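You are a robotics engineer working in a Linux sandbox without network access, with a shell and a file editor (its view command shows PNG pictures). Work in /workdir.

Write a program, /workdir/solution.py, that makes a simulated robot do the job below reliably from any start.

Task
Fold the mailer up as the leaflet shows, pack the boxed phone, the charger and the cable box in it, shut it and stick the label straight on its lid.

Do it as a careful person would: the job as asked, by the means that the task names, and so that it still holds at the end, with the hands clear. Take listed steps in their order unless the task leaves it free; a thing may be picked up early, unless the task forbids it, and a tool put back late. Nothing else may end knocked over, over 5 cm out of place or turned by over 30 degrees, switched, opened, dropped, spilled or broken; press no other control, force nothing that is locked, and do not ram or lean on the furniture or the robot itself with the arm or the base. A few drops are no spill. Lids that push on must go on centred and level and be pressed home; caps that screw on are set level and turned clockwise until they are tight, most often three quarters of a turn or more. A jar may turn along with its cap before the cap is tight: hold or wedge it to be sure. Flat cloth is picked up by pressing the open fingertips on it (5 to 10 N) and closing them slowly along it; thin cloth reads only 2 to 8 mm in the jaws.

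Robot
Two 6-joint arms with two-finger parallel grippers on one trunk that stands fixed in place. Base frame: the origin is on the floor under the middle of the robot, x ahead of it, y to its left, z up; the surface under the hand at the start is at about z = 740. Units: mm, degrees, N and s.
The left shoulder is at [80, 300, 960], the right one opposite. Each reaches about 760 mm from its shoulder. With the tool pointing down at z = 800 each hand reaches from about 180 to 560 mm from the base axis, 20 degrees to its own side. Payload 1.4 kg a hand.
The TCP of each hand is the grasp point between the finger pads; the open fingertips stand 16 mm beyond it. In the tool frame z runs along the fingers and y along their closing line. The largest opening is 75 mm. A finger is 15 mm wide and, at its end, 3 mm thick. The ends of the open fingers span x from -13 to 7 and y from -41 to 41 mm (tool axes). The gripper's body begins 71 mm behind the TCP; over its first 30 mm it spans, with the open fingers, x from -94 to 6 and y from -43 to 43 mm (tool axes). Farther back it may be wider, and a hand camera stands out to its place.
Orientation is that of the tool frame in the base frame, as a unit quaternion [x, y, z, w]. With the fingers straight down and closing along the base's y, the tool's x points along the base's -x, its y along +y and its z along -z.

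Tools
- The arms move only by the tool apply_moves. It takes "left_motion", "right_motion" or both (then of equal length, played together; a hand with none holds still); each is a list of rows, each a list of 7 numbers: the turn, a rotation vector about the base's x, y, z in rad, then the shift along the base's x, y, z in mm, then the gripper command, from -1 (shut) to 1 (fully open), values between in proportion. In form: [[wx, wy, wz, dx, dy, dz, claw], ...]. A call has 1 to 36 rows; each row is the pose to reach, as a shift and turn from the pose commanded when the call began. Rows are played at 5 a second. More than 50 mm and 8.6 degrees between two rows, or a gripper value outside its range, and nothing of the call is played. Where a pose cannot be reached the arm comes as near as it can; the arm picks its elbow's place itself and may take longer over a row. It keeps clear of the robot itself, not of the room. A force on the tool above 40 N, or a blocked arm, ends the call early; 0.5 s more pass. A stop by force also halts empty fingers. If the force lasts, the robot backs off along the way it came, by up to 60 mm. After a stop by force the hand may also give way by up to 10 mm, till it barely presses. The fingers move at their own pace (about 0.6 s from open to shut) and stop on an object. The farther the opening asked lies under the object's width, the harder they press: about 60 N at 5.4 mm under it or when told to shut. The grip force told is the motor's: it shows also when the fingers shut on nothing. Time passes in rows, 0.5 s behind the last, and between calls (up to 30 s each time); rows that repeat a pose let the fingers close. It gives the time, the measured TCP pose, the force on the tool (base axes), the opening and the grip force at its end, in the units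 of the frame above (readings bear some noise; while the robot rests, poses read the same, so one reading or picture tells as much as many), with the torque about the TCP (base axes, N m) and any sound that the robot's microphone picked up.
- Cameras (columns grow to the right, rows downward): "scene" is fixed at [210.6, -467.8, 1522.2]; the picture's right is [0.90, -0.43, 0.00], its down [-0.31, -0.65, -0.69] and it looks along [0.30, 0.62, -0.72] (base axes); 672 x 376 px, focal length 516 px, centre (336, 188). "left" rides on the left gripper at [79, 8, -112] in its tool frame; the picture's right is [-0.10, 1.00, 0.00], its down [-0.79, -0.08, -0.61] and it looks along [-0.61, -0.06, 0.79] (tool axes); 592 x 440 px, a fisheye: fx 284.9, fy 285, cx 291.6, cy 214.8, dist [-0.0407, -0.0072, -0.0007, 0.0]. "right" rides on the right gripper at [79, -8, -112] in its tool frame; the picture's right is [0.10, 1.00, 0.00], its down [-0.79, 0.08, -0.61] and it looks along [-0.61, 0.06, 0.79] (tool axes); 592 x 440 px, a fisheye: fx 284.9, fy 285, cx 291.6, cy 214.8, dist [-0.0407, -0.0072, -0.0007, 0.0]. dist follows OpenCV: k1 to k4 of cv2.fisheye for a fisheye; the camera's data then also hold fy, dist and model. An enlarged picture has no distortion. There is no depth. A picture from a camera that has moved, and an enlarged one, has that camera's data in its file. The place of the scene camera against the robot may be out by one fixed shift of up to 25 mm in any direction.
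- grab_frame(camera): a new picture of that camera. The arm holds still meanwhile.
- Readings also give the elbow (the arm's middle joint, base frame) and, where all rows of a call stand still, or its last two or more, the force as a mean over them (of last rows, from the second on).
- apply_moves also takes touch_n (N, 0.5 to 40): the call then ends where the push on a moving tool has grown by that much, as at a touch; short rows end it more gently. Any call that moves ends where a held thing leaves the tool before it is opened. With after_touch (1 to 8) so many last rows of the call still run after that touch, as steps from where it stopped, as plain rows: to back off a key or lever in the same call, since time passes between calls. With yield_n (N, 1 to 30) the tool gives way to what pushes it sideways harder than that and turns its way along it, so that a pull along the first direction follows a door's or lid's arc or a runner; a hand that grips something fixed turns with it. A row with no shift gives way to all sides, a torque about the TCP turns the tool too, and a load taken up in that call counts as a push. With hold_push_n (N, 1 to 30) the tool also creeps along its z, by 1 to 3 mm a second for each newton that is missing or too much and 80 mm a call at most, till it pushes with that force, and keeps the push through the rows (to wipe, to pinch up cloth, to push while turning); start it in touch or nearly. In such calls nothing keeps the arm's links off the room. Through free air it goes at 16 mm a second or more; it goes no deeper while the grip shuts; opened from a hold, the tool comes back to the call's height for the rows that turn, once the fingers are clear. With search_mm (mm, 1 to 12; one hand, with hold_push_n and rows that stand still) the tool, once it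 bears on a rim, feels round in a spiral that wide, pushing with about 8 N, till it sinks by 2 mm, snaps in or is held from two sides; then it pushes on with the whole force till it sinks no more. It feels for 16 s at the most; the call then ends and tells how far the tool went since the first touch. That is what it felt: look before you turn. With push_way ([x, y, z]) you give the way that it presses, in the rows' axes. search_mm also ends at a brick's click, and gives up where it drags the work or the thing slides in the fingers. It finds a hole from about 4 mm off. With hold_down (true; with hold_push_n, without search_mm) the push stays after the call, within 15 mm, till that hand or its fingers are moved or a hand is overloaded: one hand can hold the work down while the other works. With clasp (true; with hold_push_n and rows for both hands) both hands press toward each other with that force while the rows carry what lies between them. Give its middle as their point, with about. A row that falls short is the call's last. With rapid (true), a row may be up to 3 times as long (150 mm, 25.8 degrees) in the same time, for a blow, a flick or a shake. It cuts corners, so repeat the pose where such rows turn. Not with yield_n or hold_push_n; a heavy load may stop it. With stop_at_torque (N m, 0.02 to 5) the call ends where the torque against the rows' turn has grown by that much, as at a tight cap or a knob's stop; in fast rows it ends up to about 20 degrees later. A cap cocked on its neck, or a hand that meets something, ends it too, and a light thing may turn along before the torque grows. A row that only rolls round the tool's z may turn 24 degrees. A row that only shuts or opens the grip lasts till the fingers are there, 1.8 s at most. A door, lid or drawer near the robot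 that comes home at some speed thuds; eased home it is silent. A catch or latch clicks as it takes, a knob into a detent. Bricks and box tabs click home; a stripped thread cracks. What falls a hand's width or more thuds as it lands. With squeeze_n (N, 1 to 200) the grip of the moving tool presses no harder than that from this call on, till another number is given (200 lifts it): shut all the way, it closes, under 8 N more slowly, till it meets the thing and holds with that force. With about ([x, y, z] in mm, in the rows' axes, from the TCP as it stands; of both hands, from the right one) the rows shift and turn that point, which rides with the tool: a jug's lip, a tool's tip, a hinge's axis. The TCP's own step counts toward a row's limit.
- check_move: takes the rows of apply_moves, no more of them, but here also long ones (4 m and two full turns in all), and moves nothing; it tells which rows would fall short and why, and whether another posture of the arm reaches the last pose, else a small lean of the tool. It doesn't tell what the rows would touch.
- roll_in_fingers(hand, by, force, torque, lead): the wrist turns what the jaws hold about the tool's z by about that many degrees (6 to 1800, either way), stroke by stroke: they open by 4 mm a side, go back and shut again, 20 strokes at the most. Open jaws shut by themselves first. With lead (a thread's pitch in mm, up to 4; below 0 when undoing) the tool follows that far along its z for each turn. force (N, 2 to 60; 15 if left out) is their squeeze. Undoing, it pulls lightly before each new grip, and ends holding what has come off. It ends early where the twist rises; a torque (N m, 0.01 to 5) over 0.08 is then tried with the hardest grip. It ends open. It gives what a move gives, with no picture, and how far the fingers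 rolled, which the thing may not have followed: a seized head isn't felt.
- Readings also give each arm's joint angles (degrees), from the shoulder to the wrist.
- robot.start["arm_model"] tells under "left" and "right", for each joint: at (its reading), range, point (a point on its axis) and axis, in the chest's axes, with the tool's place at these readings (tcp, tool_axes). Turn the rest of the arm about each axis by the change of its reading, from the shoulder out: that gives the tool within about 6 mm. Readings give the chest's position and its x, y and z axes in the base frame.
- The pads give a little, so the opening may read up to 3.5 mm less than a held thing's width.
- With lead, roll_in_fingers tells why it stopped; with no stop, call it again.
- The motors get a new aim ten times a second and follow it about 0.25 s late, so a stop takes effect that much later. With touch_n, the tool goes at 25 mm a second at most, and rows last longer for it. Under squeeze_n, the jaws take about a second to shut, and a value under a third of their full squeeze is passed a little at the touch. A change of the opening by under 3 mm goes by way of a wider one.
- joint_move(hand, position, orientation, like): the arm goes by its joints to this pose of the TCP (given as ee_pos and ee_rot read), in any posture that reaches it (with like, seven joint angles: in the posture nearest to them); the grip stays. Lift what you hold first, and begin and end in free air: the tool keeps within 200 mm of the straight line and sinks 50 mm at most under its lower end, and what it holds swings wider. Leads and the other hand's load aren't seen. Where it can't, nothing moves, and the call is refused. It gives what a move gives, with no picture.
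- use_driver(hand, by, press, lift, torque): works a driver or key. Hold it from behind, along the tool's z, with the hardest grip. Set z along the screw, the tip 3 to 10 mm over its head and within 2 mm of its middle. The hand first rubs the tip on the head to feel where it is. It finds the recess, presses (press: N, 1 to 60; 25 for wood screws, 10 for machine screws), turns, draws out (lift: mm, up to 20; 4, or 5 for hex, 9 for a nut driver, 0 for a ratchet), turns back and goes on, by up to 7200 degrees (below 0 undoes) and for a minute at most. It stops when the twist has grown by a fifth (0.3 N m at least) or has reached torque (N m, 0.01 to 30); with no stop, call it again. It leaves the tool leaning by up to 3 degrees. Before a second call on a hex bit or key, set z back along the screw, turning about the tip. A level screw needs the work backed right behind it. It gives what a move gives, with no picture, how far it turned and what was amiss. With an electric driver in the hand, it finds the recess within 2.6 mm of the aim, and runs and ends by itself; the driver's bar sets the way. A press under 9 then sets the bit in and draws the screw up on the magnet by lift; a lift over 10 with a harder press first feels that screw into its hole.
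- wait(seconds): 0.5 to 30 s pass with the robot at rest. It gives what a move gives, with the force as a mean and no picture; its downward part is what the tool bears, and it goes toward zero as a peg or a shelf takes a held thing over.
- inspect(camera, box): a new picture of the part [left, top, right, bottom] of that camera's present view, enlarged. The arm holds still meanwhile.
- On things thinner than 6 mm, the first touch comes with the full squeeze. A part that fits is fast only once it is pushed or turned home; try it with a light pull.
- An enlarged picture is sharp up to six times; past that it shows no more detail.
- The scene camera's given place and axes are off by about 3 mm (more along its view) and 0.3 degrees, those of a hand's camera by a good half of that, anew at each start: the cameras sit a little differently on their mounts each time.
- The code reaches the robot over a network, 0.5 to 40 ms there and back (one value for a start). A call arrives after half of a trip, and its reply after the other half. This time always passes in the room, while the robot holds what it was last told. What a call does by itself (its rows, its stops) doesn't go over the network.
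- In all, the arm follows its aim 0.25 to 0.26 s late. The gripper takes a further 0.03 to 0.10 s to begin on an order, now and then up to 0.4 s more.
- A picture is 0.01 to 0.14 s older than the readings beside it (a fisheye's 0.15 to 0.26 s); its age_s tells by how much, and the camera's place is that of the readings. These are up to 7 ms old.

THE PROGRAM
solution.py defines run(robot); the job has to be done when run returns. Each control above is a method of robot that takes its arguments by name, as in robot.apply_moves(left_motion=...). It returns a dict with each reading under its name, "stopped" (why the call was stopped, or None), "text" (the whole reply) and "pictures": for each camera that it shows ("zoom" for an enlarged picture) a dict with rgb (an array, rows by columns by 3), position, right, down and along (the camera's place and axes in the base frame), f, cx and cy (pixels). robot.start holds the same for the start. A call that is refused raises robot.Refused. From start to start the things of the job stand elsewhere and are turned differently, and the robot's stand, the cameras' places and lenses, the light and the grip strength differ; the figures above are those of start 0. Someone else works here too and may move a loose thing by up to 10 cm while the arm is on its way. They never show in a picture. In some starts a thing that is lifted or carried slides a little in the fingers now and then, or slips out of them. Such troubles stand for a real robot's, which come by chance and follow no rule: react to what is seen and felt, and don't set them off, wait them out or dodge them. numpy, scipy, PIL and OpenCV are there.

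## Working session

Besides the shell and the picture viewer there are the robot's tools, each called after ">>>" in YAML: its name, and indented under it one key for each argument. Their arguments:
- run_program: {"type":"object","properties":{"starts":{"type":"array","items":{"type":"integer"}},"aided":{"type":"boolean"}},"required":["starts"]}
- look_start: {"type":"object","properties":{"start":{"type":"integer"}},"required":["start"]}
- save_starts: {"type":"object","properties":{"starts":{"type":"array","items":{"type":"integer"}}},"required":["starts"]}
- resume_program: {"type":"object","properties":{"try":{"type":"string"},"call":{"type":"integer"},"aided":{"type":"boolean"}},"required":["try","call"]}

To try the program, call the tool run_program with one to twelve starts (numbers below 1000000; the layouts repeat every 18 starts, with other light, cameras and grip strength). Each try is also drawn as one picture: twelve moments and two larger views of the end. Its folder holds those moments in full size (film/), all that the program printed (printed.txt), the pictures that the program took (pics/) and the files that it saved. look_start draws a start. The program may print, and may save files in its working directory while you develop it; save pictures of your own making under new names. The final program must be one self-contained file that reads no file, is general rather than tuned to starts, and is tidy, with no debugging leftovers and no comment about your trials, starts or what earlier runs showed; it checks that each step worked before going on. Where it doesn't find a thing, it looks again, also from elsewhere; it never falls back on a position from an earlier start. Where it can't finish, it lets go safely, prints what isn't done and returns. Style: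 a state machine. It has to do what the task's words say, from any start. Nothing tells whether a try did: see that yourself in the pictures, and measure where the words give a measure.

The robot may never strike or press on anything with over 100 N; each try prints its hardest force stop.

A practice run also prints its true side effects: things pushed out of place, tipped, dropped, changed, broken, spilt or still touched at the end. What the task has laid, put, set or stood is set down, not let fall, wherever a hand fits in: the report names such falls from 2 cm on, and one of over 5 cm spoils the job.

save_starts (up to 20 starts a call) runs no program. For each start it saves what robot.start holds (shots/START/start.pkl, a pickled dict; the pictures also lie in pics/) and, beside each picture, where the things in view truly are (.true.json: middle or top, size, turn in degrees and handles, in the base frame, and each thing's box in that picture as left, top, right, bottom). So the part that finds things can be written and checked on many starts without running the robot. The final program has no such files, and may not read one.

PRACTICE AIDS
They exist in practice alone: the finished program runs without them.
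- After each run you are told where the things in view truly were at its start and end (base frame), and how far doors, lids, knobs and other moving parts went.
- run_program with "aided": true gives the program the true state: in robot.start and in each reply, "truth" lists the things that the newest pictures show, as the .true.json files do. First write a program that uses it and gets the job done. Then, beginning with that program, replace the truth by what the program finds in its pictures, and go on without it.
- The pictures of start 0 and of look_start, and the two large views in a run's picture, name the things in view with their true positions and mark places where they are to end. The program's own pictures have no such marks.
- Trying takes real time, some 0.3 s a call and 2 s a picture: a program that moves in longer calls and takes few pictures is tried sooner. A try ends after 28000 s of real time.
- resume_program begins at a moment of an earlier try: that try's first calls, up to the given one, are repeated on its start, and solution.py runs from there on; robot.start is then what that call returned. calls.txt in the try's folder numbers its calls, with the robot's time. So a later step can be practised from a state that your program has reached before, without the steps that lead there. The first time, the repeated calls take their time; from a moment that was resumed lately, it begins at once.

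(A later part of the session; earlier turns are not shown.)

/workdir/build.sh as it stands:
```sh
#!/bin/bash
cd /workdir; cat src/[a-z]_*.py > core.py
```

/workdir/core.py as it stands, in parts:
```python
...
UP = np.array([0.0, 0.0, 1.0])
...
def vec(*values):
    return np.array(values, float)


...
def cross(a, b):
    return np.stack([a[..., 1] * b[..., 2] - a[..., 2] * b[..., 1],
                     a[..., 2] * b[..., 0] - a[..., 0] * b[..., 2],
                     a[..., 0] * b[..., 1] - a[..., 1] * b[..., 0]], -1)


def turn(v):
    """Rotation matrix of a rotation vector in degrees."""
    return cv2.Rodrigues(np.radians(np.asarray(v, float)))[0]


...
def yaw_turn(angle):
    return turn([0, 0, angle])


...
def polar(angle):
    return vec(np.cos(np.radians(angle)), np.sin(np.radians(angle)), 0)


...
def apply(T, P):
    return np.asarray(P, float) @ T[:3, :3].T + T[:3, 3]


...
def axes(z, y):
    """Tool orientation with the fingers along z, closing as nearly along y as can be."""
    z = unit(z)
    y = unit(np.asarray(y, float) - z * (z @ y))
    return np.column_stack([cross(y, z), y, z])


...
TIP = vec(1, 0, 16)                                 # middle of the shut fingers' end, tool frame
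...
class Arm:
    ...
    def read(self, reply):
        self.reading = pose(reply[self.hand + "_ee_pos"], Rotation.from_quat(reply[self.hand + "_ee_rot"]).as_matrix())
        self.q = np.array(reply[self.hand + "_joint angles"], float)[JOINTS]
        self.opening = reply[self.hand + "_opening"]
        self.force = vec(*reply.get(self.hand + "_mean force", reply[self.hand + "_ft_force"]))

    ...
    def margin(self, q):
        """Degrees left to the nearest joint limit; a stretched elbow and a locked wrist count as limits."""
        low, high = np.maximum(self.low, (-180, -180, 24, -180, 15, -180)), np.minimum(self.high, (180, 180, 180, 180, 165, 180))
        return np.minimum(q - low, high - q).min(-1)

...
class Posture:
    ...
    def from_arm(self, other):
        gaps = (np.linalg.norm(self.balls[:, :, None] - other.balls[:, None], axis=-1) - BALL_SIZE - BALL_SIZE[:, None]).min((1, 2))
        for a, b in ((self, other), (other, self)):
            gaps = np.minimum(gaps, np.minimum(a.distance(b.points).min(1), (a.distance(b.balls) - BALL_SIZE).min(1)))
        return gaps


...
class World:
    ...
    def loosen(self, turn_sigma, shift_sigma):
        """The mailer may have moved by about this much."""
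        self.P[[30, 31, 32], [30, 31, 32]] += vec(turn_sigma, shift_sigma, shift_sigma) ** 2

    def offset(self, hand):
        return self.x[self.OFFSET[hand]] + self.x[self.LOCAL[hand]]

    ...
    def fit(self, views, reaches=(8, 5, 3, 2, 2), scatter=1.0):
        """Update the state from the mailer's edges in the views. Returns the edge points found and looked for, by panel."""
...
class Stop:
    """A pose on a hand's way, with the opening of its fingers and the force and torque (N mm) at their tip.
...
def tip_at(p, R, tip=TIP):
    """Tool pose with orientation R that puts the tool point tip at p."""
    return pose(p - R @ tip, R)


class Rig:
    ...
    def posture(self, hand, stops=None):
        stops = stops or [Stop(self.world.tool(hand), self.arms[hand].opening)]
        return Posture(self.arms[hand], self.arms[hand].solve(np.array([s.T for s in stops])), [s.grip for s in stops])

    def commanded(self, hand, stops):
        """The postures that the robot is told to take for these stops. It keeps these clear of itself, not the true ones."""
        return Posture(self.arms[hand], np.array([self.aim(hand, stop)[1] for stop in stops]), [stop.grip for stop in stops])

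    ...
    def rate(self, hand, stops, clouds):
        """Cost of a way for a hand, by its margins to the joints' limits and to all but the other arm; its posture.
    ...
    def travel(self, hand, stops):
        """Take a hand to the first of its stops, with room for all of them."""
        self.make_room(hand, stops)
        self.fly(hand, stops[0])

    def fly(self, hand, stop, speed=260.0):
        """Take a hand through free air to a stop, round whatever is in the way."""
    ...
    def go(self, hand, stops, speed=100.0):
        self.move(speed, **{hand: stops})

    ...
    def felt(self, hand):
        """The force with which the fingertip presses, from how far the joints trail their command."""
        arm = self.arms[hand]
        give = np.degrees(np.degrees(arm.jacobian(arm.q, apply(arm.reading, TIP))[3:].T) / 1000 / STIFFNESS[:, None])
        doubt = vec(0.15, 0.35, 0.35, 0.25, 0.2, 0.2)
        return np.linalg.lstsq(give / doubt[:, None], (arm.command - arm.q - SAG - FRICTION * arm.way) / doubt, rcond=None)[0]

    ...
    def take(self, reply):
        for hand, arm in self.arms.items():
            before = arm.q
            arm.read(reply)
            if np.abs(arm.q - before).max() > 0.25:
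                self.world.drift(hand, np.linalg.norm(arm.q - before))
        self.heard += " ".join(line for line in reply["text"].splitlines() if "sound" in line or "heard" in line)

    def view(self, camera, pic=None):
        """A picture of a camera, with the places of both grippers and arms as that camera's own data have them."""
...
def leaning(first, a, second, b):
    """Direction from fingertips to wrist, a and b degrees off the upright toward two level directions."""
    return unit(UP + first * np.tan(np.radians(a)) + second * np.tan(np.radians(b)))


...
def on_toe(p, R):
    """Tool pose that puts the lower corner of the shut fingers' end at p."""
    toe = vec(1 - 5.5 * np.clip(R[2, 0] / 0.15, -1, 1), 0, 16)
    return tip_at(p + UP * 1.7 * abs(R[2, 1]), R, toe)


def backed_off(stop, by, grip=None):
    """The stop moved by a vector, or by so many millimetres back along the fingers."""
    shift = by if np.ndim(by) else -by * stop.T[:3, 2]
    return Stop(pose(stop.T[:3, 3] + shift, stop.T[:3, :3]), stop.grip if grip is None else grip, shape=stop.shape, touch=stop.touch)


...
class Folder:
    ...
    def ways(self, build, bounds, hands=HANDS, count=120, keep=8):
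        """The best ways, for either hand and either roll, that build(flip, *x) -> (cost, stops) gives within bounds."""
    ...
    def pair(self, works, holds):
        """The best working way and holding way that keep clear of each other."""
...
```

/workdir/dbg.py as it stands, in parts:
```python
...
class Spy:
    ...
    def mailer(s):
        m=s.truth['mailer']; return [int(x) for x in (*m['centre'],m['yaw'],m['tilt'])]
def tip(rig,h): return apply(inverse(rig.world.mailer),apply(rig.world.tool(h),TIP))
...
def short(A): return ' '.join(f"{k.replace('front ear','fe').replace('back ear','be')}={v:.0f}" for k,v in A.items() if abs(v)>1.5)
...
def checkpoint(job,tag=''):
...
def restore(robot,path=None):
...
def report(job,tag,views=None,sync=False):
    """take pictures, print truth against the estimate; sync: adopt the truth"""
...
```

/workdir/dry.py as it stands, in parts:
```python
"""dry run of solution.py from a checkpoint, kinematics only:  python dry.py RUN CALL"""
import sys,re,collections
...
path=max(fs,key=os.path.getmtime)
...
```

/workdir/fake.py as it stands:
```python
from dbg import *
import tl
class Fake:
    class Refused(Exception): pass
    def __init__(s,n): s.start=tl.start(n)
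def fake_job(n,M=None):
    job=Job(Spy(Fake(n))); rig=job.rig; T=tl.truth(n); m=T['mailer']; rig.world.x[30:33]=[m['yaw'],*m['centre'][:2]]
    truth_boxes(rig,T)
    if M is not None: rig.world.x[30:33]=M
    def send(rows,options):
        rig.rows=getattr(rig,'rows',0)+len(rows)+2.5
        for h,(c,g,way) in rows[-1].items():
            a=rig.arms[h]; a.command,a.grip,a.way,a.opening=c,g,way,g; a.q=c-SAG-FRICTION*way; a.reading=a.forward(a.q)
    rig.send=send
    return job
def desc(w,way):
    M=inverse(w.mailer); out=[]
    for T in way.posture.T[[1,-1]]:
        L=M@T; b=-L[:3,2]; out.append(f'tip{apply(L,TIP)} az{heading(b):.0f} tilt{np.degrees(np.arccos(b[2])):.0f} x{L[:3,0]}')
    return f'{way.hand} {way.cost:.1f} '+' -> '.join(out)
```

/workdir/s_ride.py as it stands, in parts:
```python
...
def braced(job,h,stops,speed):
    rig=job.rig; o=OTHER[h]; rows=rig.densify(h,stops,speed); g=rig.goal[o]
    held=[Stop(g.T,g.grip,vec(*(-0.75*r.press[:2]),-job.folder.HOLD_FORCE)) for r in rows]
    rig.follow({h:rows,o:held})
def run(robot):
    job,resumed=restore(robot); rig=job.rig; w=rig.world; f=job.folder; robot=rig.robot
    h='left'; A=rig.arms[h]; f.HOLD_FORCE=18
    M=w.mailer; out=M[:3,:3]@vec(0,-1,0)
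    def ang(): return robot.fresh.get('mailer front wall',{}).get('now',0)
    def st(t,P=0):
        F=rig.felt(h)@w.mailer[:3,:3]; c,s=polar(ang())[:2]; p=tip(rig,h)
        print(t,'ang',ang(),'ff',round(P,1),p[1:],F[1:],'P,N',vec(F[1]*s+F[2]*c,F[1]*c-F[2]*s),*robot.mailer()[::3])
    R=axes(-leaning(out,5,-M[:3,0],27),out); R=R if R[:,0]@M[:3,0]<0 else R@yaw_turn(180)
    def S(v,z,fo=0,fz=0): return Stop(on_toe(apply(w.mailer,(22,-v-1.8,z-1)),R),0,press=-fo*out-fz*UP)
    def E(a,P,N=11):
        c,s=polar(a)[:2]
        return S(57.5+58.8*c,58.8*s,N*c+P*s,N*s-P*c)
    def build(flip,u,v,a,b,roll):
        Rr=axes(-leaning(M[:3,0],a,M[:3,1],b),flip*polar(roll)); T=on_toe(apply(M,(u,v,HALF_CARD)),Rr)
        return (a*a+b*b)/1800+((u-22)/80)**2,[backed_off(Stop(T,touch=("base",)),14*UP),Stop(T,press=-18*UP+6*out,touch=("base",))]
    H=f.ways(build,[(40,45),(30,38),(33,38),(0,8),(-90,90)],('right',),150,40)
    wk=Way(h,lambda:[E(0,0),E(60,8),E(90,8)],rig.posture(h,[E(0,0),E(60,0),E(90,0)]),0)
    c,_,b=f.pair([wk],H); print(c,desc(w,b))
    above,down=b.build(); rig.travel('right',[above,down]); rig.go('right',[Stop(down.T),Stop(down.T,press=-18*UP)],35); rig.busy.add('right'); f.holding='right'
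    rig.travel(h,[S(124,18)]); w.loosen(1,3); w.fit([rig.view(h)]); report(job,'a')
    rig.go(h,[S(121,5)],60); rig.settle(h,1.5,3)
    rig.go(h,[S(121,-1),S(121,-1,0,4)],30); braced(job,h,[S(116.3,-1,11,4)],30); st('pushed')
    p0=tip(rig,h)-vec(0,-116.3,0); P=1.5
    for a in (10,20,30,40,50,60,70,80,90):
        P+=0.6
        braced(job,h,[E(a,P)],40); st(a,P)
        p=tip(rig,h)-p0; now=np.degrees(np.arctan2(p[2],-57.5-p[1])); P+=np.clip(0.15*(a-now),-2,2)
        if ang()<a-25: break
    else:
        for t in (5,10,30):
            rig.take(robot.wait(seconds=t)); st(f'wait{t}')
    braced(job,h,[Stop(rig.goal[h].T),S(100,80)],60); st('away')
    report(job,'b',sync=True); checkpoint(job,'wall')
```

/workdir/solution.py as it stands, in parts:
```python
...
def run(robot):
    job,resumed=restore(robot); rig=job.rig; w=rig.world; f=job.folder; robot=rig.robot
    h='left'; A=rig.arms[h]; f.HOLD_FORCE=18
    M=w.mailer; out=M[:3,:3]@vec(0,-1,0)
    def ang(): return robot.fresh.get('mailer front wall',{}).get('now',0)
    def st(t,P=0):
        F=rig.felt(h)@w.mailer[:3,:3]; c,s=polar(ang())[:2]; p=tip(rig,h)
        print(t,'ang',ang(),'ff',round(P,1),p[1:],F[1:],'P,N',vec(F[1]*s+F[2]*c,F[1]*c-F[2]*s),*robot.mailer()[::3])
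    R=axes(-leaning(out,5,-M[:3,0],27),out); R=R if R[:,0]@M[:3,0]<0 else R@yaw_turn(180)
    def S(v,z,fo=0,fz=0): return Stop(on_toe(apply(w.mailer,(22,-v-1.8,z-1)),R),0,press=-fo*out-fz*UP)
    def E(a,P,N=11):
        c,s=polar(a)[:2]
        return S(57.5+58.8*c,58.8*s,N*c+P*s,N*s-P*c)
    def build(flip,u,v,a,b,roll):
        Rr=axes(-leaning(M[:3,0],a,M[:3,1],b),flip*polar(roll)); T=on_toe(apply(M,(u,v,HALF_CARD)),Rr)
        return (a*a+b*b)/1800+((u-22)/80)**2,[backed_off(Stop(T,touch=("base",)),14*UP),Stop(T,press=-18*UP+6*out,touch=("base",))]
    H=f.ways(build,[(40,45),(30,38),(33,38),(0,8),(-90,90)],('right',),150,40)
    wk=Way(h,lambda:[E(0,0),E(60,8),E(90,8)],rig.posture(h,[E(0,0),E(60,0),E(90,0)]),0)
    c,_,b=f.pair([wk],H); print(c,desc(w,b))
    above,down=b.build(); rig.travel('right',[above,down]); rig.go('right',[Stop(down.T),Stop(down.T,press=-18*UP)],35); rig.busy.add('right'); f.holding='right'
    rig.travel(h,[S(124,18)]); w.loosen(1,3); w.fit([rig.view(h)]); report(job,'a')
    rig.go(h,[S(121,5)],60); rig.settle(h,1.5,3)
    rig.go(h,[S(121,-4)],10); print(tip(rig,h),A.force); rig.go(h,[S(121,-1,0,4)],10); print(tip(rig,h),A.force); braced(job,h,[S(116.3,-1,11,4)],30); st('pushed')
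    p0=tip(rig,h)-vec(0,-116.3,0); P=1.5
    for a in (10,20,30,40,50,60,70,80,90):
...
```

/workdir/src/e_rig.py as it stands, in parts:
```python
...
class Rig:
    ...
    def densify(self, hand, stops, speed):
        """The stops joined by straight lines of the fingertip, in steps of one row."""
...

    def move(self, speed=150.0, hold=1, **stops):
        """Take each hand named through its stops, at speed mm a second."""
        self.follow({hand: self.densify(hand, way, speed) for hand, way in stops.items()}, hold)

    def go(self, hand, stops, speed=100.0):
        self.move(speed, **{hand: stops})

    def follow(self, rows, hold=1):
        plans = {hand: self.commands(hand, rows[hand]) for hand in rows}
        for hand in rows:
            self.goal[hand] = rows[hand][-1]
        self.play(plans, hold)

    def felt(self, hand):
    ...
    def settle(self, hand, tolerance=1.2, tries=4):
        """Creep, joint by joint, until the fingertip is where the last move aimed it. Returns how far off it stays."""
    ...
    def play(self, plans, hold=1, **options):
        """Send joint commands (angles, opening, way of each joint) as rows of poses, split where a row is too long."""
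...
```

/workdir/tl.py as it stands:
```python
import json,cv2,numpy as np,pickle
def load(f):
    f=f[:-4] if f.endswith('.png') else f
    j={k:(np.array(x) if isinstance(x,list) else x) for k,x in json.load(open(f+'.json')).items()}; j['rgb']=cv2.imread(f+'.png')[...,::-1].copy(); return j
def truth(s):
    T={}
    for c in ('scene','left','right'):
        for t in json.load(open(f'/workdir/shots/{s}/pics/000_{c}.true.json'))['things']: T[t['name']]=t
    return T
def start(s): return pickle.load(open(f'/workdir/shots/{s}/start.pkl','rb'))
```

>>> resume_program:
  try: "025_start10"
  call: 10
  aided: true

```text
start 10: the program ran to its end; ended at 36 s after 19 calls; force stops 0; side effects: wm box is still touched; picture: runs/038_start10/film.png
truly, at the start (base frame, mm): mailer middle [359.0, -2.0, 741.0], turned -91.0 degrees; boxed phone middle [293.0, 288.0, 750.0], turned -84.0 degrees; mailer inside top [363.0, -2.0, 743.0], turned -91.0 degrees; charger middle [450.0, 286.0, 753.0], turned 91.0 degrees; cable box middle [505.0, 185.0, 749.0], turned 11.0 degrees; label middle [465.0, -295.0, 815.0], turned -103.0 degrees; mailer right outer wall middle [357.0, -128.0, 741.0], turned to -0.0 degrees (shut 90.0, open 0.0); mailer left inner wall middle [363.0, 190.0, 741.0], turned to 0.0 degrees (shut 90.0, open 0.0); mailer right front ear middle [272.0, -118.0, 741.0], turned to -0.0 degrees (shut 90.0, open 0.0); mailer right wall top middle [357.0, -160.0, 741.0], turned to 0.0 degrees (shut 90.0, open 0.0); mailer left wall top middle [362.0, 157.0, 741.0], turned to 0.0 degrees (shut 90.0, open 0.0); mailer front wall middle [273.0, 0.0, 741.0], turned to 0.0 degrees (shut 90.0, open 0.0); mailer right inner wall middle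 [356.0, -193.0, 741.0], turned to 0.0 degrees (shut 90.0, open 0.0); mailer left outer wall middle [362.0, 124.0, 741.0], turned to -0.0 degrees (shut 90.0, open 0.0); mailer left front ear middle [276.0, 118.0, 741.0], turned to -0.0 degrees (shut 90.0, open 0.0); mailer right back ear middle [443.0, -121.0, 741.0], turned to 0.0 degrees (shut 90.0, open 0.0)
truly, at the end (base frame, mm): mailer middle [363.0, 0.0, 741.0], turned -93.0 degrees; boxed phone middle [293.0, 288.0, 750.0], turned -84.0 degrees; mailer inside top [367.0, 0.0, 743.0], turned -93.0 degrees; charger middle [450.0, 286.0, 753.0], turned 91.0 degrees; cable box middle [505.0, 185.0, 749.0], turned 11.0 degrees; label middle [465.0, -295.0, 815.0], turned -103.0 degrees; mailer back wall middle [450.0, -5.0, 741.0], turned to 0.0 degrees (shut 90.0, open 0.0); mailer right back ear middle [441.0, -123.0, 742.0], turned to 0.1 degrees (shut 90.0, open 0.0); mailer right outer wall middle [355.0, -126.0, 742.0], turned to 0.3 degrees (shut 90.0, open 0.0); mailer front wall middle [276.0, 5.0, 742.0], turned to 0.2 degrees (shut 90.0, open 0.0); mailer right wall top middle [353.0, -158.0, 742.0], turned to -0.0 degrees (shut 90.0, open 0.0); mailer right front ear middle [270.0, -113.0, 742.0], turned to 0.0 degrees (shut 90.0, open 0.0); mailer lid middle [535.0, -10.0, 742.0], turned to 0.1 degrees (shut 90.0, open 0.0); mailer right inner wall middle [352.0, -191.0, 742.0], turned to -0.0 degrees (shut 90.0, open 0.0); mailer right lid wing middle [529.0, -116.0, 742.0], turned to 0.0 degrees (shut 90.0, open 0.0); mailer left front ear middle [284.0, 123.0, 742.0], turned to 0.0 degrees (shut 90.0, open 0.0)
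truly, parts that move: mailer right outer wall turns from 90 (shut) to 0 (open) degrees: -0 at the start, -0 to 0.5 on the way, 0.3 at the end; mailer left inner wall turns from 90 (shut) to 0 (open) degrees: 0 at the start, 0 to 0 on the way, 0 at the end; mailer right front ear turns from 90 (shut) to 0 (open) degrees: -0 at the start, -0 to -0 on the way, 0 at the end; mailer right wall top turns from 90 (shut) to 0 (open) degrees: 0 at the start, 0 to 0 on the way, -0 at the end; mailer left wall top turns from 90 (shut) to 0 (open) degrees: 0 at the start, 0 to 0 on the way, -0 at the end; mailer front wall turns from 90 (shut) to 0 (open) degrees: 0 at the start, 0 to 12.5 on the way, 0.2 at the end; mailer right inner wall turns from 90 (shut) to 0 (open) degrees: 0 at the start, 0 to 0 on the way, -0 at the end; mailer left outer wall turns from 90 (shut) to 0 (open) degrees: -0 at the start, -0 to -0 on the way, 0 at the end
0.7779228365826303 right 0.7 tip[41.5 33.3  2.8] az10 tilt33 x[ 0.  -1.   0.1] -> tip[41.5 33.3  2.8] az10 tilt33 x[ 0.  -1.   0.1]
a #15 true:  [359, -2, 741, -91, 0] L[  26.5 -124.8   18.4] R[44.  32.2 -2.6]
[  31.  -122.3    2.5] [1.4 1.5 7.8]
[  32.3 -121.7    2.8] [ 4.3 -5.4 -1.3]
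pushed ang -0.0 ff 0 [-113.9    3. ] [10.4 -4.8] P,N [-4.8 10.4] 360 -91
10 ang 7.3 ff 2.1 [-113.1   11. ] [9.8 3.3] P,N [4.5 9.3] 360 -91
20 ang 10.4 ff 3.0 [-111.7   18.6] [9.6 3.4] P,N [5.1 8.9] 360 -91
30 ang 12.5 ff 4.3 [-108.    25.5] [10.2  2.4] P,N [4.6 9.4] 364 -93
40 ang 0.2 ff 5.9 [-31.2  68.6] [ 1.9 -0.7] P,N [-0.7  1.9] 363 -93
away ang 0.2 ff 0 [-96.8  82.7] [-0.3 -0.2] P,N [-0.2 -0.3] 363 -93
b #28 true:  [363, 0, 741, -93, 0] L[ 26.1 -96.8  82.7] R[43.7 33.1 -2.9]
  mailer moved [-92.1 358.2  -5.2]
== CK wall call 29 t=36 cpu=2
```

```bash
cd /workdir; python - <<'E'
s=open('solution.py').read()
s=s.replace("[(40,45),(30,38),(33,38),(0,8)","[(25,30),(-18,-12),(36,40),(0,8)").replace("(22,-v-1.8,z-1)","(-22,-v-1.8,z-1)").replace("-M[:3,0],27)","-M[:3,0],32)").replace("*robot.mailer()[::3]","robot.mailer()")
open('solution.py','w').write(s)
E
python dry.py 025_start10 10 2>&1 | head -12
```

```text
0.7266968650658887 right 0.7 tip[ 26.7 -17.7   3.4] az2 tilt36 x[-0.2 -1.   0.2] -> tip[ 26.7 -17.7   3.4] az2 tilt36 x[-0.2 -1.   0.2]
a
[ -17.3 -122.8   -2. ] [-6.1  2.5  0.6]
[ -17.3 -122.8    1. ] [-6.1  2.5  0.6]
pushed ang 0.0 ff 0 [-118.1    1. ] [10.9 -3.9] P,N [-3.9 10.9] [359, -2, 741, -91, 0]
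10 ang 0.0 ff 2.1 [-117.2   12.3] [11.2  0.2] P,N [ 0.2 11.2] [359, -2, 741, -91, 0]
20 ang 0.0 ff 2.6 [-114.5   22.2] [11.2 -1.3] P,N [-1.3 11.2] [359, -2, 741, -91, 0]
30 ang 0.0 ff 3.0 [-110.2   31.4] [11.  -2.8] P,N [-2.8 11. ] [359, -2, 741, -91, 0]
away ang 0.0 ff 0 [-101.8   82. ] [-0.  0.] P,N [ 0. -0.] [359, -2, 741, -91, 0]
b
dry ok 1.455584673
```

>>> resume_program:
  try: "025_start10"
  call: 10
  aided: true

```text
start 10: the program ran to its end; ended at 36 s after 18 calls; force stops 0; side effects: wm box is still touched; picture: runs/039_start10/film.png
truly, at the start (base frame, mm): mailer middle [359.0, -2.0, 741.0], turned -91.0 degrees; boxed phone middle [293.0, 288.0, 750.0], turned -84.0 degrees; mailer inside top [363.0, -2.0, 743.0], turned -91.0 degrees; charger middle [450.0, 286.0, 753.0], turned 91.0 degrees; cable box middle [505.0, 185.0, 749.0], turned 11.0 degrees; label middle [465.0, -295.0, 815.0], turned -103.0 degrees; mailer right outer wall middle [357.0, -128.0, 741.0], turned to -0.0 degrees (shut 90.0, open 0.0); mailer left inner wall middle [363.0, 190.0, 741.0], turned to 0.0 degrees (shut 90.0, open 0.0); mailer right front ear middle [272.0, -118.0, 741.0], turned to -0.0 degrees (shut 90.0, open 0.0); mailer right wall top middle [357.0, -160.0, 741.0], turned to 0.0 degrees (shut 90.0, open 0.0); mailer left wall top middle [362.0, 157.0, 741.0], turned to 0.0 degrees (shut 90.0, open 0.0); mailer front wall middle [273.0, 0.0, 741.0], turned to 0.0 degrees (shut 90.0, open 0.0); mailer right inner wall middle [356.0, -193.0, 741.0], turned to 0.0 degrees (shut 90.0, open 0.0); mailer left outer wall middle [362.0, 124.0, 741.0], turned to -0.0 degrees (shut 90.0, open 0.0); mailer left front ear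 middle [276.0, 118.0, 741.0], turned to -0.0 degrees (shut 90.0, open 0.0); mailer right back ear middle [443.0, -121.0, 741.0], turned to 0.0 degrees (shut 90.0, open 0.0)
truly, at the end (base frame, mm): mailer middle [364.0, -2.0, 741.0], turned -93.0 degrees; boxed phone middle [293.0, 288.0, 750.0], turned -84.0 degrees; mailer inside top [368.0, -3.0, 743.0], turned -93.0 degrees; charger middle [450.0, 286.0, 753.0], turned 91.0 degrees; cable box middle [505.0, 185.0, 749.0], turned 11.0 degrees; label middle [465.0, -295.0, 815.0], turned -103.0 degrees; mailer front wall middle [277.0, 2.0, 742.0], turned to 0.1 degrees (shut 90.0, open 0.0); mailer right outer wall middle [357.0, -128.0, 742.0], turned to 0.6 degrees (shut 90.0, open 0.0); mailer back wall middle [451.0, -7.0, 742.0], turned to 0.0 degrees (shut 90.0, open 0.0); mailer right front ear middle [272.0, -116.0, 742.0], turned to 0.0 degrees (shut 90.0, open 0.0); mailer right wall top middle [355.0, -161.0, 742.0], turned to -0.1 degrees (shut 90.0, open 0.0); mailer right back ear middle [443.0, -125.0, 742.0], turned to 0.0 degrees (shut 90.0, open 0.0); mailer left front ear middle [285.0, 121.0, 742.0], turned to 0.1 degrees (shut 90.0, open 0.0); mailer right inner wall middle [353.0, -193.0, 742.0], turned to -0.0 degrees (shut 90.0, open 0.0); mailer left outer wall middle [371.0, 124.0, 742.0], turned to 0.2 degrees (shut 90.0, open 0.0); mailer left back ear middle [456.0, 111.0, 742.0], turned to 0.1 degrees (shut 90.0, open 0.0)
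truly, parts that move: mailer right outer wall turns from 90 (shut) to 0 (open) degrees: -0 at the start, -0 to 0.6 on the way, 0.6 at the end; mailer left inner wall turns from 90 (shut) to 0 (open) degrees: 0 at the start, 0 to 0 on the way, 0 at the end; mailer right front ear turns from 90 (shut) to 0 (open) degrees: -0 at the start, -0 to -0 on the way, 0 at the end; mailer right wall top turns from 90 (shut) to 0 (open) degrees: 0 at the start, -0.1 to 0 on the way, -0.1 at the end; mailer left wall top turns from 90 (shut) to 0 (open) degrees: 0 at the start, 0 to 0 on the way, -0 at the end; mailer front wall turns from 90 (shut) to 0 (open) degrees: 0 at the start, 0 to 9.3 on the way, 0.1 at the end; mailer right inner wall turns from 90 (shut) to 0 (open) degrees: 0 at the start, 0 to 0 on the way, -0 at the end; mailer left outer wall turns from 90 (shut) to 0 (open) degrees: -0 at the start, -0 to 0.2 on the way, 0.2 at the end
0.7266968650658887 right 0.7 tip[ 26.7 -17.7   3.4] az2 tilt36 x[-0.2 -1.   0.2] -> tip[ 26.7 -17.7   3.4] az2 tilt36 x[-0.2 -1.   0.2]
a #15 true:  [359, -2, 741, -91, 0] L[ -19.2 -124.7   18.5] R[ 29.7 -15.8  -1.5]
[ -14.8 -120.9    1.6] [-0.6  0.4  8.9]
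[ -14.5 -120.6    1.7] [ 1.5  0.  -2.5]
pushed ang 0.0 ff 0 [-114.2    2.5] [10.2 -3.2] P,N [-3.2 10.2] [360, -2, 741, -91, 0]
10 ang 9.3 ff 2.1 [-109.5   11.9] [9.5 2.2] P,N [3.7 9. ] [363, -2, 741, -93, 0]
20 ang 0.1 ff 2.7 [-41.1  59.4] [ 3.1 -3.9] P,N [-3.9  3.1] [364, -2, 741, -93, 0]
30 ang 0.1 ff 1.3 [-49.7  51.2] [ 0.8 -1.2] P,N [-1.2  0.8] [364, -2, 741, -93, 0]
away ang 0.1 ff 0 [-99.6  84.5] [ 0.2 -1.6] P,N [-1.6  0.2] [364, -2, 741, -93, 0]
b #27 true:  [364, -2, 741, -93, 0] L[-16.  -99.6  84.5] R[ 30.6 -14.2  -1.4]
  mailer moved [-92.2 357.4  -5.1]
== CK wall call 28 t=36 cpu=1
```

```bash
cd /workdir
cat > solution.py <<'E'
import sys; sys.path.insert(0,'/workdir')
from dbg import *
from fake import desc
def run(robot):
    job,resumed=restore(robot); rig=job.rig; w=rig.world; f=job.folder; robot=rig.robot
    h='left'; n='back earL'; print(short(w.angles),tip(rig,'left'),tip(rig,'right'))
    def ang(): return robot.fresh.get('mailer left back ear',{}).get('now',0)
    M=w.mailer; R=axes(-leaning(-M[:3,0],25,-M[:3,1],15),M[:3,0])
    if R[:,0]@M[:3,1]<0: R=R@yaw_turn(180)
    def S(u,z,F=(0,0,0)): return Stop(on_toe(apply(w.mailer,(-u,85,z)),R),0,press=M[:3,:3]@vec(*F))
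    def E(a,P,r=38,side=1):
        c,s=polar(a)[:2]; return S(93+r*c+3.2*side*s,r*s-3.2*side*c,(P*s,0,P*c))
    rig.fly(h,S(135,75)); rig.go(h,[S(135,25)],60); rig.view(h); print(ang())
    rig.go(h,[E(70,0.5),E(90,1.5),E(110,2),E(135,3)],50); print('folded',ang(),tip(rig,h))
    for t in (30,30): rig.take(robot.wait(seconds=t)); print(ang())
    rig.go(h,[E(110,1),E(80,0),S(130,80)],50); print('rest',ang())
    rig.take(robot.wait(seconds=10)); print('rest',ang())
    R=axes(-leaning(-M[:3,0],-5,-M[:3,1],15),M[:3,0])
    if R[:,0]@M[:3,1]<0: R=R@yaw_turn(180)
    rig.go(h,[S(75,75),S(75,40)],80)
    for a in (80,60,40,20,3):
        rig.go(h,[E(a,-1.5,38,-1)],40); print('back',a,ang(),rig.felt(h)@M[:3,:3])
    rig.go(h,[E(30,0,38,-1),S(110,90)],50); print('rest',ang())
    rig.take(robot.wait(seconds=10)); print('rest',ang())
E
python dry.py 033_start10 31 2>&1 | head -22
```

```text
beL=64 [-139.6   78.5   66.1] [-9.9 18.1 -0.2]
Traceback (most recent call last):
  File "/workdir/dry.py", line 27, in <module>
    import runpy; runpy.run_path('solution.py')['run'](None); print('dry ok',time.process_time())
                  ~~~~~~~~~~~~~~~~~~~~~~~~~~~~~~~~~~~~^^^^^^
  File "solution.py", line 13, in run
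    rig.fly(h,S(135,75)); rig.go(h,[S(135,25)],60); rig.view(h); print(ang())
    ~~~~~~~^^^^^^^^^^^^^
  File "/workdir/core.py", line 952, in fly
    self.follow({hand: [Stop(T, stop.grip) for T in arm.forward(q)]})
    ~~~~~~~~~~~^^^^^^^^^^^^^^^^^^^^^^^^^^^^^^^^^^^^^^^^^^^^^^^^^^^^^^
  File "/workdir/core.py", line 996, in follow
    plans = {hand: self.commands(hand, rows[hand]) for hand in rows}
                   ~~~~~~~~~~~~~^^^^^^^^^^^^^^^^^^
  File "/workdir/core.py", line 981, in commands
    raise Trouble(f"the {hand} arm cannot reach {row.T[:3, 3].round()}")
core.Trouble: the left arm cannot reach [468. 158. 818.]
```

```bash
cd /workdir; sed -i 's/if R\[:,0\]@M\[:3,1\]<0/if R[:,0]@M[:3,1]>0/' solution.py; python dry.py 033_start10 31 2>&1 | head -22
```

```text
beL=64 [-139.6   78.5   66.1] [-9.9 18.1 -0.2]
64.5
folded 64.5 [-68.4  90.3  31.3]
64.5
64.5
rest 64.5
rest 64.5
back 80 64.5 [-1.5 -0.  -0.3]
back 60 64.5 [-1.3 -0.  -0.7]
back 40 64.5 [-1.  -0.  -1.1]
back 20 64.5 [-0.5 -0.  -1.4]
back 3 64.5 [-0.1 -0.  -1.5]
rest 64.5
rest 64.5
dry ok 0.788259767
```

>>> resume_program:
  try: "033_start10"
  call: 31
  aided: true

```text
start 10: the program ran to its end; ended at 141 s after 16 calls; force stops 0; side effects: wm box is still touched; picture: runs/040_start10/film.png
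truly, at the start (base frame, mm): mailer middle [359.0, -2.0, 741.0], turned -91.0 degrees; boxed phone middle [293.0, 288.0, 750.0], turned -84.0 degrees; mailer inside top [363.0, -2.0, 743.0], turned -91.0 degrees; charger middle [450.0, 286.0, 753.0], turned 91.0 degrees; cable box middle [505.0, 185.0, 749.0], turned 11.0 degrees; label middle [465.0, -295.0, 815.0], turned -103.0 degrees; mailer right outer wall middle [357.0, -128.0, 741.0], turned to -0.0 degrees (shut 90.0, open 0.0); mailer left inner wall middle [363.0, 190.0, 741.0], turned to 0.0 degrees (shut 90.0, open 0.0); mailer right front ear middle [272.0, -118.0, 741.0], turned to -0.0 degrees (shut 90.0, open 0.0); mailer right wall top middle [357.0, -160.0, 741.0], turned to 0.0 degrees (shut 90.0, open 0.0); mailer left wall top middle [362.0, 157.0, 741.0], turned to 0.0 degrees (shut 90.0, open 0.0); mailer front wall middle [273.0, 0.0, 741.0], turned to 0.0 degrees (shut 90.0, open 0.0); mailer right inner wall middle [356.0, -193.0, 741.0], turned to 0.0 degrees (shut 90.0, open 0.0); mailer left outer wall middle [362.0, 124.0, 741.0], turned to -0.0 degrees (shut 90.0, open 0.0); mailer left front ear middle [276.0, 118.0, 741.0], turned to -0.0 degrees (shut 90.0, open 0.0); mailer right back ear middle [443.0, -121.0, 741.0], turned to 0.0 degrees (shut 90.0, open 0.0)
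truly, at the end (base frame, mm): mailer middle [359.0, -1.0, 741.0], turned -91.0 degrees; mailer inside top [363.0, -1.0, 743.0], turned -91.0 degrees; charger middle [450.0, 286.0, 753.0], turned 91.0 degrees; cable box middle [505.0, 185.0, 749.0], turned 11.0 degrees; label middle [465.0, -295.0, 815.0], turned -103.0 degrees; mailer back wall middle [447.0, -3.0, 741.0], turned to 0.0 degrees (shut 90.0, open 0.0); mailer left back ear middle [447.0, 113.0, 753.0], turned to 26.7 degrees (shut 90.0, open 0.0); mailer front wall middle [273.0, 0.0, 741.0], turned to -0.0 degrees (shut 90.0, open 0.0); mailer left outer wall middle [362.0, 125.0, 742.0], turned to 0.0 degrees (shut 90.0, open 0.0); mailer right outer wall middle [357.0, -127.0, 742.0], turned to 0.0 degrees (shut 90.0, open 0.0); mailer left lid wing middle [535.0, 102.0, 741.0], turned to 0.0 degrees (shut 90.0, open 0.0); mailer right back ear middle [443.0, -121.0, 742.0], turned to 0.0 degrees (shut 90.0, open 0.0); mailer lid middle [532.0, -5.0, 741.0], turned to -0.0 degrees (shut 90.0, open 0.0); mailer left wall top middle [362.0, 157.0, 742.0], turned to -0.0 degrees (shut 90.0, open 0.0); mailer left inner wall middle [363.0, 190.0, 742.0], turned to -0.0 degrees (shut 90.0, open 0.0); mailer left front ear middle [276.0, 119.0, 741.0], turned to 0.0 degrees (shut 90.0, open 0.0)
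truly, parts that move: mailer right outer wall turns from 90 (shut) to 0 (open) degrees: -0 at the start, -0 to -0 on the way, 0 at the end; mailer left inner wall turns from 90 (shut) to 0 (open) degrees: 0 at the start, 0 to 0 on the way, -0 at the end; mailer right front ear turns from 90 (shut) to 0 (open) degrees: -0 at the start, -0 to -0 on the way, -0 at the end; mailer right wall top turns from 90 (shut) to 0 (open) degrees: 0 at the start, 0 to 0 on the way, -0 at the end; mailer left wall top turns from 90 (shut) to 0 (open) degrees: 0 at the start, 0 to 0 on the way, -0 at the end; mailer front wall turns from 90 (shut) to 0 (open) degrees: 0 at the start, 0 to 0 on the way, -0 at the end; mailer right inner wall turns from 90 (shut) to 0 (open) degrees: 0 at the start, 0 to 0 on the way, 0 at the end; mailer left outer wall turns from 90 (shut) to 0 (open) degrees: -0 at the start, -0 to -0 on the way, 0 at the end
beL=64 [-139.6   78.5   66.1] [-9.9 18.1 -0.2]
64.5
folded 138.2 [-63.1  90.4  31.1]
141.9
143.4
rest 85.6
rest 85.6
back 80 68.6 [-0.5 -0.3  1.5]
back 60 48.4 [-0.4 -0.3  1.1]
back 40 31.7 [-0.4 -0.1  0.4]
back 20 17.6 [-0.5  0.1 -1. ]
back 3 0.1 [-0.4 -0.  -0.6]
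rest 26.7
rest 26.7
```

```bash
cd /workdir
cp s_ride.py solution.py; python - <<'E'
s=open('solution.py').read()
a=s.index("    R=axes(-leaning(out,5"); b=s.index("    rig.travel(h,[S(124,18)])")
s=s[:a]+'''    R=axes(-leaning(out,5,-M[:3,0],4),out); R=R if R[:,0]@M[:3,0]<0 else R@yaw_turn(180)
    def S(v,z,fo=0,fz=0): return Stop(on_toe(apply(w.mailer,(-45,-v-1.8,z-1)),R),0,press=-fo*out-fz*UP)
    def E(a,P,N=13):
        c,s=polar(a)[:2]
        return S(57.5+58.8*c,58.8*s,N*c+P*s,N*s-P*c)
    def build(flip,u,v,a):
        Rr=axes(-leaning(M[:3,0],a,M[:3,1],0),flip*M[:3,1]); T=on_toe(apply(M,(u,v,HALF_CARD)),Rr)
        return 0,[backed_off(Stop(T,70,touch=("base",)),14*UP),Stop(T,70,press=-18*UP+9*out,touch=("base",))]
    H=f.ways(build,[(25,35),(12,13),(25,40)],('right',),30,20)
    wk=Way(h,lambda:[E(0,0),E(60,6),E(90,6)],rig.posture(h,[E(0,0),E(60,0),E(90,0)]),0)
    c,_,b=f.pair([wk],H); print(c,desc(w,b))
    above,down=b.build(); rig.travel('right',[above,down]); rig.go('right',[backed_off(down,5*UP)],40); rig.go('right',[backed_off(down,-3*UP)],10); rig.go('right',[Stop(down.T,70,press=-20*UP)],35); rig.busy.add('right'); f.holding='right'
'''+s[b:]
s=s.replace("f.HOLD_FORCE=18","f.HOLD_FORCE=20").replace("rig.go(h,[S(121,-1),S(121,-1,0,4)],30); braced(job,h,[S(116.3,-1,11,4)],30)","rig.go(h,[S(121,-4)],10); rig.go(h,[S(121,-1,0,4)],10); braced(job,h,[S(116.3,-1,13,4)],30)").replace("*robot.mailer()[::3]","robot.mailer()")
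s=s.replace("P=1.5","P=2.5").replace("(10,20,30,40,50,60,70,80,90)","(8,16,24,32,45,60,75,90)").replace("P+=0.6","P+=1.5*(a==16)").replace("(5,10,30)","(8,)")
open('solution.py','w').write(s)
E
python dry.py 025_start10 10 2>&1 | head -12
```

```text
Traceback (most recent call last):
  File "/workdir/dry.py", line 27, in <module>
    import runpy; runpy.run_path('solution.py')['run'](None); print('dry ok',time.process_time())
                  ~~~~~~~~~~~~~~~~~~~~~~~~~~~~~~~~~~~~^^^^^^
  File "solution.py", line 26, in run
    c,_,b=f.pair([wk],H); print(c,desc(w,b))
                                  ~~~~^^^^^
  File "/workdir/fake.py", line 18, in desc
    for T in way.posture.T[[1,-1]]:
             ^^^^^^^^^^^
AttributeError: 'NoneType' object has no attribute 'posture'
```

```bash
cd /workdir; cat > t9.py <<'E'
from fake import *
job=fake_job(10); rig=job.rig; w=rig.world; f=job.folder; M=w.mailer; out=M[:3,:3]@vec(0,-1,0)
for u0,lean_,fl in ((-45,4,1),(-45,4,-1),(-45,12,1),(-60,4,1),(-60,12,1)):
  R=axes(-leaning(out,5,-M[:3,0],lean_),out); R=R if fl*R[:,0]@M[:3,0]<0 else R@yaw_turn(180)
  def S(v,z,fo=0,fz=0): return Stop(on_toe(apply(w.mailer,(u0,-v-1.8,z-1)),R),0,press=-fo*out-fz*UP)
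  def E(a,P,N=13):
        c,s=polar(a)[:2]
        return S(57.5+58.8*c,58.8*s,N*c+P*s,N*s-P*c)
  st=[E(10,2),E(60,6),E(90,6)]; told=rig.commanded('left',st); true=rig.posture('left',st)
  print(u0,lean_,fl,rig.arms['left'].margin(told.q))
  for flip in (1,-1):
   o=[]
   for a in (25,35,45):
    for u in (10,30,50):
     T=on_toe(apply(M,(u,12,HALF_CARD)),axes(-leaning(M[:3,0],a,M[:3,1],0),flip*M[:3,1])); s=Stop(T,70,press=-18*UP+9*out,touch=NAMES)
     c,p=rig.rate('right',[s],{})
     o.append((round(c),round(told.from_arm(rig.commanded('right',[s])).min()),round(true.from_arm(p).min())))
   print('  ',flip,T[:3,0]@M[:3,:3],o)
E
python t9.py
```

```text
-45 4 1 [57.2 62.6 56.5]
   1 [-0.7  0.   0.7] [(419, -12, 12), (413, -9, 13), (407, -5, 13), (417, -5, 13), (410, 5, 13), (4, 15, 13), (418, 12, 13), (410, 24, 13), (255, 31, 18)]
   -1 [ 0.7 -0.  -0.7] [(0, -50, -53), (0, -40, -43), (0, -26, -28), (0, -21, -34), (0, -8, -17), (0, 2, -7), (0, 5, -8), (0, 5, -8), (0, 15, 2)]
-45 4 -1 [-24.4 -19.5 -14. ]
   1 [-0.7  0.   0.7] [(419, 14, 16), (413, 30, 32), (407, 46, 41), (417, 27, 38), (410, 42, 41), (4, 51, 42), (418, 39, 41), (410, 56, 44), (255, 64, 51)]
   -1 [ 0.7 -0.  -0.7] [(0, -25, -3), (0, -8, 8), (0, 8, 28), (0, -2, 10), (0, 16, 25), (0, 31, 27), (0, 26, 26), (0, 42, 26), (0, 59, 33)]
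-45 12 1 [50.  55.5 59.5]
   1 [-0.7  0.   0.7] [(419, -3, 12), (413, 0, 12), (407, 10, 12), (417, 2, 13), (410, 15, 12), (4, 29, 13), (418, 20, 12), (410, 33, 16), (255, 46, 29)]
   -1 [ 0.7 -0.  -0.7] [(0, -27, -40), (0, -18, -23), (0, 0, -5), (0, -7, -8), (0, 10, -5), (0, 17, 6), (0, 15, -6), (0, 23, 6), (0, 31, 15)]
-60 4 1 [53.8 59.3 57.8]
   1 [-0.7  0.   0.7] [(419, -6, 13), (413, -3, 13), (407, 8, 13), (417, 5, 13), (410, 16, 13), (4, 27, 13), (418, 23, 13), (410, 35, 15), (255, 38, 30)]
   -1 [ 0.7 -0.  -0.7] [(0, -38, -46), (0, -26, -31), (0, -11, -14), (0, -9, -19), (0, 3, -7), (0, 8, 0), (0, 10, -8), (0, 14, -3), (0, 20, 7)]
-60 12 1 [46.9 52.6 56.6]
   1 [-0.7  0.   0.7] [(419, 0, 12), (413, 10, 12), (407, 23, 12), (417, 14, 12), (410, 28, 12), (4, 38, 21), (418, 33, 14), (410, 46, 25), (255, 54, 42)]
   -1 [ 0.7 -0.  -0.7] [(0, -22, -26), (0, -6, -8), (0, 12, 5), (0, 4, -5), (0, 20, 3), (0, 24, 10), (0, 24, 1), (0, 31, 13), (0, 35, 18)]
```

```bash
cd /workdir; cat > t9.py <<'E'
from fake import *
job=fake_job(10); rig=job.rig; w=rig.world; f=job.folder; M=w.mailer; out=M[:3,:3]@vec(0,-1,0)
for h in HANDS:
 for u0 in (-45,45):
  for flip in (1,-1):
   o=[]
   for lean_ in (0,10,20):
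    R0=axes(-leaning(M[:3,0],-SIDE[h]*lean_,M[:3,1],0),flip*M[:3,1]); A=apply(M,(u0,-47,1.5))
    st=[]
    for a in (0,20,35,45):
        R=turn(-M[:3,0]*a)@R0; st.append(Stop(tip_at(A,R,vec(1,flip*35,16)),70,touch=NAMES))
    o.append(rig.arms[h].margin(rig.posture(h,st).q-w.offset(h)).round())
   print(h,u0,flip,*o)
E
python t9.py; grep -n "pad\|open" runs/03[0-2]_start10/printed.txt | head
```

```text
left -45 1 [54. 30.  9. -8.] [57. 40. 19.  3.] [48. 47. 28. 12.]
left -45 -1 [-15.  -6.   1.   3.] [-11.  -4.   3.   7.] [-7. -2.  4.  8.]
left 45 1 [ 41.  17. -15. -22.] [ 56.  32.   9. -17.] [64. 46. 25.  6.]
left 45 -1 [-25. -16.  -8.  -8.] [-23. -15.  -8.  -3.] [-21. -16. -10.  -4.]
right -45 1 [-27. -18. -10.  -6.] [-25. -17. -10.  -4.] [-23. -18. -12.  -6.]
right -45 -1 [ 41.  18. -14. -22.] [ 56.  33.  11. -16.] [64. 47. 27.  9.]
right 45 1 [-17.  -8.  -0.   5.] [-13.  -6.   1.   6.] [-10.  -4.   2.   6.]
right 45 -1 [54. 31. 11. -6.] [57. 41. 21.  5.] [48. 47. 30. 15.]
```

```bash
cd /workdir; python - <<'E'
s=open('src/e_rig.py').read()
s=s.replace('''    def move(self, speed=150.0, hold=1, **stops):''','''    def move(self, speed=150.0, hold=1, **stops):''')
s=s.replace('''    def go(self, hand, stops, speed=100.0):
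        self.move(speed, **{hand: stops})

    def follow(self, rows, hold=1):''','''    def go(self, hand, stops, speed=100.0, hold=1, **options):
        self.follow({hand: self.densify(hand, stops, speed)}, hold, **options)

    def follow(self, rows, hold=1, **options):''').replace("        self.play(plans, hold)\n","        self.play(plans, hold, **options)\n")
open('src/e_rig.py','w').write(s)
E
./build.sh; cat > solution.py <<'E'
import sys; sys.path.insert(0,'/workdir')
from dbg import *
def run(robot):
    job,resumed=restore(robot); rig=job.rig; w=rig.world; f=job.folder; robot=rig.robot
    h='left'; A=rig.arms[h]
    def ang(): return robot.fresh.get('mailer front wall',{}).get('now',0)
    def st(t): print(t,'ang',ang(),tip(rig,h),'felt',rig.felt(h)@w.mailer[:3,:3],'F',A.force,'open',A.opening,robot.last.get('left_gripper_force'),robot.mailer())
    def S(a,z,grip,D=0,Mo=0,half=35):
        M=w.mailer; R=turn(-M[:3,0]*(a-2.5))@axes(-leaning(M[:3,0],-10,M[:3,1],0),M[:3,1])
        T=tip_at(apply(M,(-40,-48,1.5+z+0.9)),R,vec(1,half,16)); arm=apply(M,(-40,-48,1.5))-apply(T,TIP)
        return Stop(T,grip,-D*UP,torque=cross(arm,-D*UP)-M[:3,0]*Mo)
    rig.travel(h,[S(0,20,74,half=37),S(40,0,70)]); w.loosen(1,3); w.fit([rig.view(h)]); report(job,'a')
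    rig.go(h,[S(0,5,74,half=37)],60); rig.settle(h,1.5,3)
    rig.go(h,[S(0,-3,74,half=37)],10); st('landed')
    rig.go(h,[S(0,0,74,22,-250,half=37)],10); st('pressed')
    g=S(0,0,0,22,-250,34)
    rig.follow({h:[g]},6,squeeze_n=13); st('squeezed')
    Mo=0
    for a in (0,8,16,24,32,40):
        Mo=min(420,a*26)
        rig.go(h,[S(a,0,0,22,Mo,34)],30); st(a)
        if ang()<a-15: break
    else:
        rig.take(robot.wait(seconds=8)); st('waited')
    rig.go(h,[S(15,0,0,22,0,34)],30); st('back')
    rig.follow({h:[S(15,0,75,5,0,37)]},3,squeeze_n=200); rig.go(h,[S(15,30,75,0,0,37)],60)
    report(job,'b',sync=True); checkpoint(job,'wall')
E
python dry.py 025_start10 10 2>&1 | head -12
```

```text
a
landed ang 0.0 [-40.  -84.9  -2.2] felt [ 0. -0.  0.] F [-6.1  2.5  0.6] open 74.0 None [359, -2, 741, -91, 0]
pressed ang 0.0 [-40.  -84.9   0.8] felt [ -0.1  -2.8 -22.4] F [-6.1  2.5  0.6] open 74.0 None [359, -2, 741, -91, 0]
squeezed ang 0.0 [-40.  -82.    0.9] felt [ -0.1  -2.5 -22.3] F [-6.1  2.5  0.6] open 0 None [359, -2, 741, -91, 0]
0 ang 0.0 [-40.  -82.    0.9] felt [  0.1  -3.6 -22.6] F [-6.1  2.5  0.6] open 0.0 None [359, -2, 741, -91, 0]
8 ang 0.0 [-40.  -81.8   5.7] felt [  0.2  -4.5 -21.2] F [-6.1  2.5  0.6] open 0.0 None [359, -2, 741, -91, 0]
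16 ang 0.0 [-40.  -81.   10.3] felt [  0.4  -4.9 -19.7] F [-6.1  2.5  0.6] open 0.0 None [359, -2, 741, -91, 0]
back ang 0.0 [-40.  -81.2   9.8] felt [  0.1  -3.1 -20.7] F [-6.1  2.5  0.6] open 0.0 None [359, -2, 741, -91, 0]
b
dry ok 0.872714215
```

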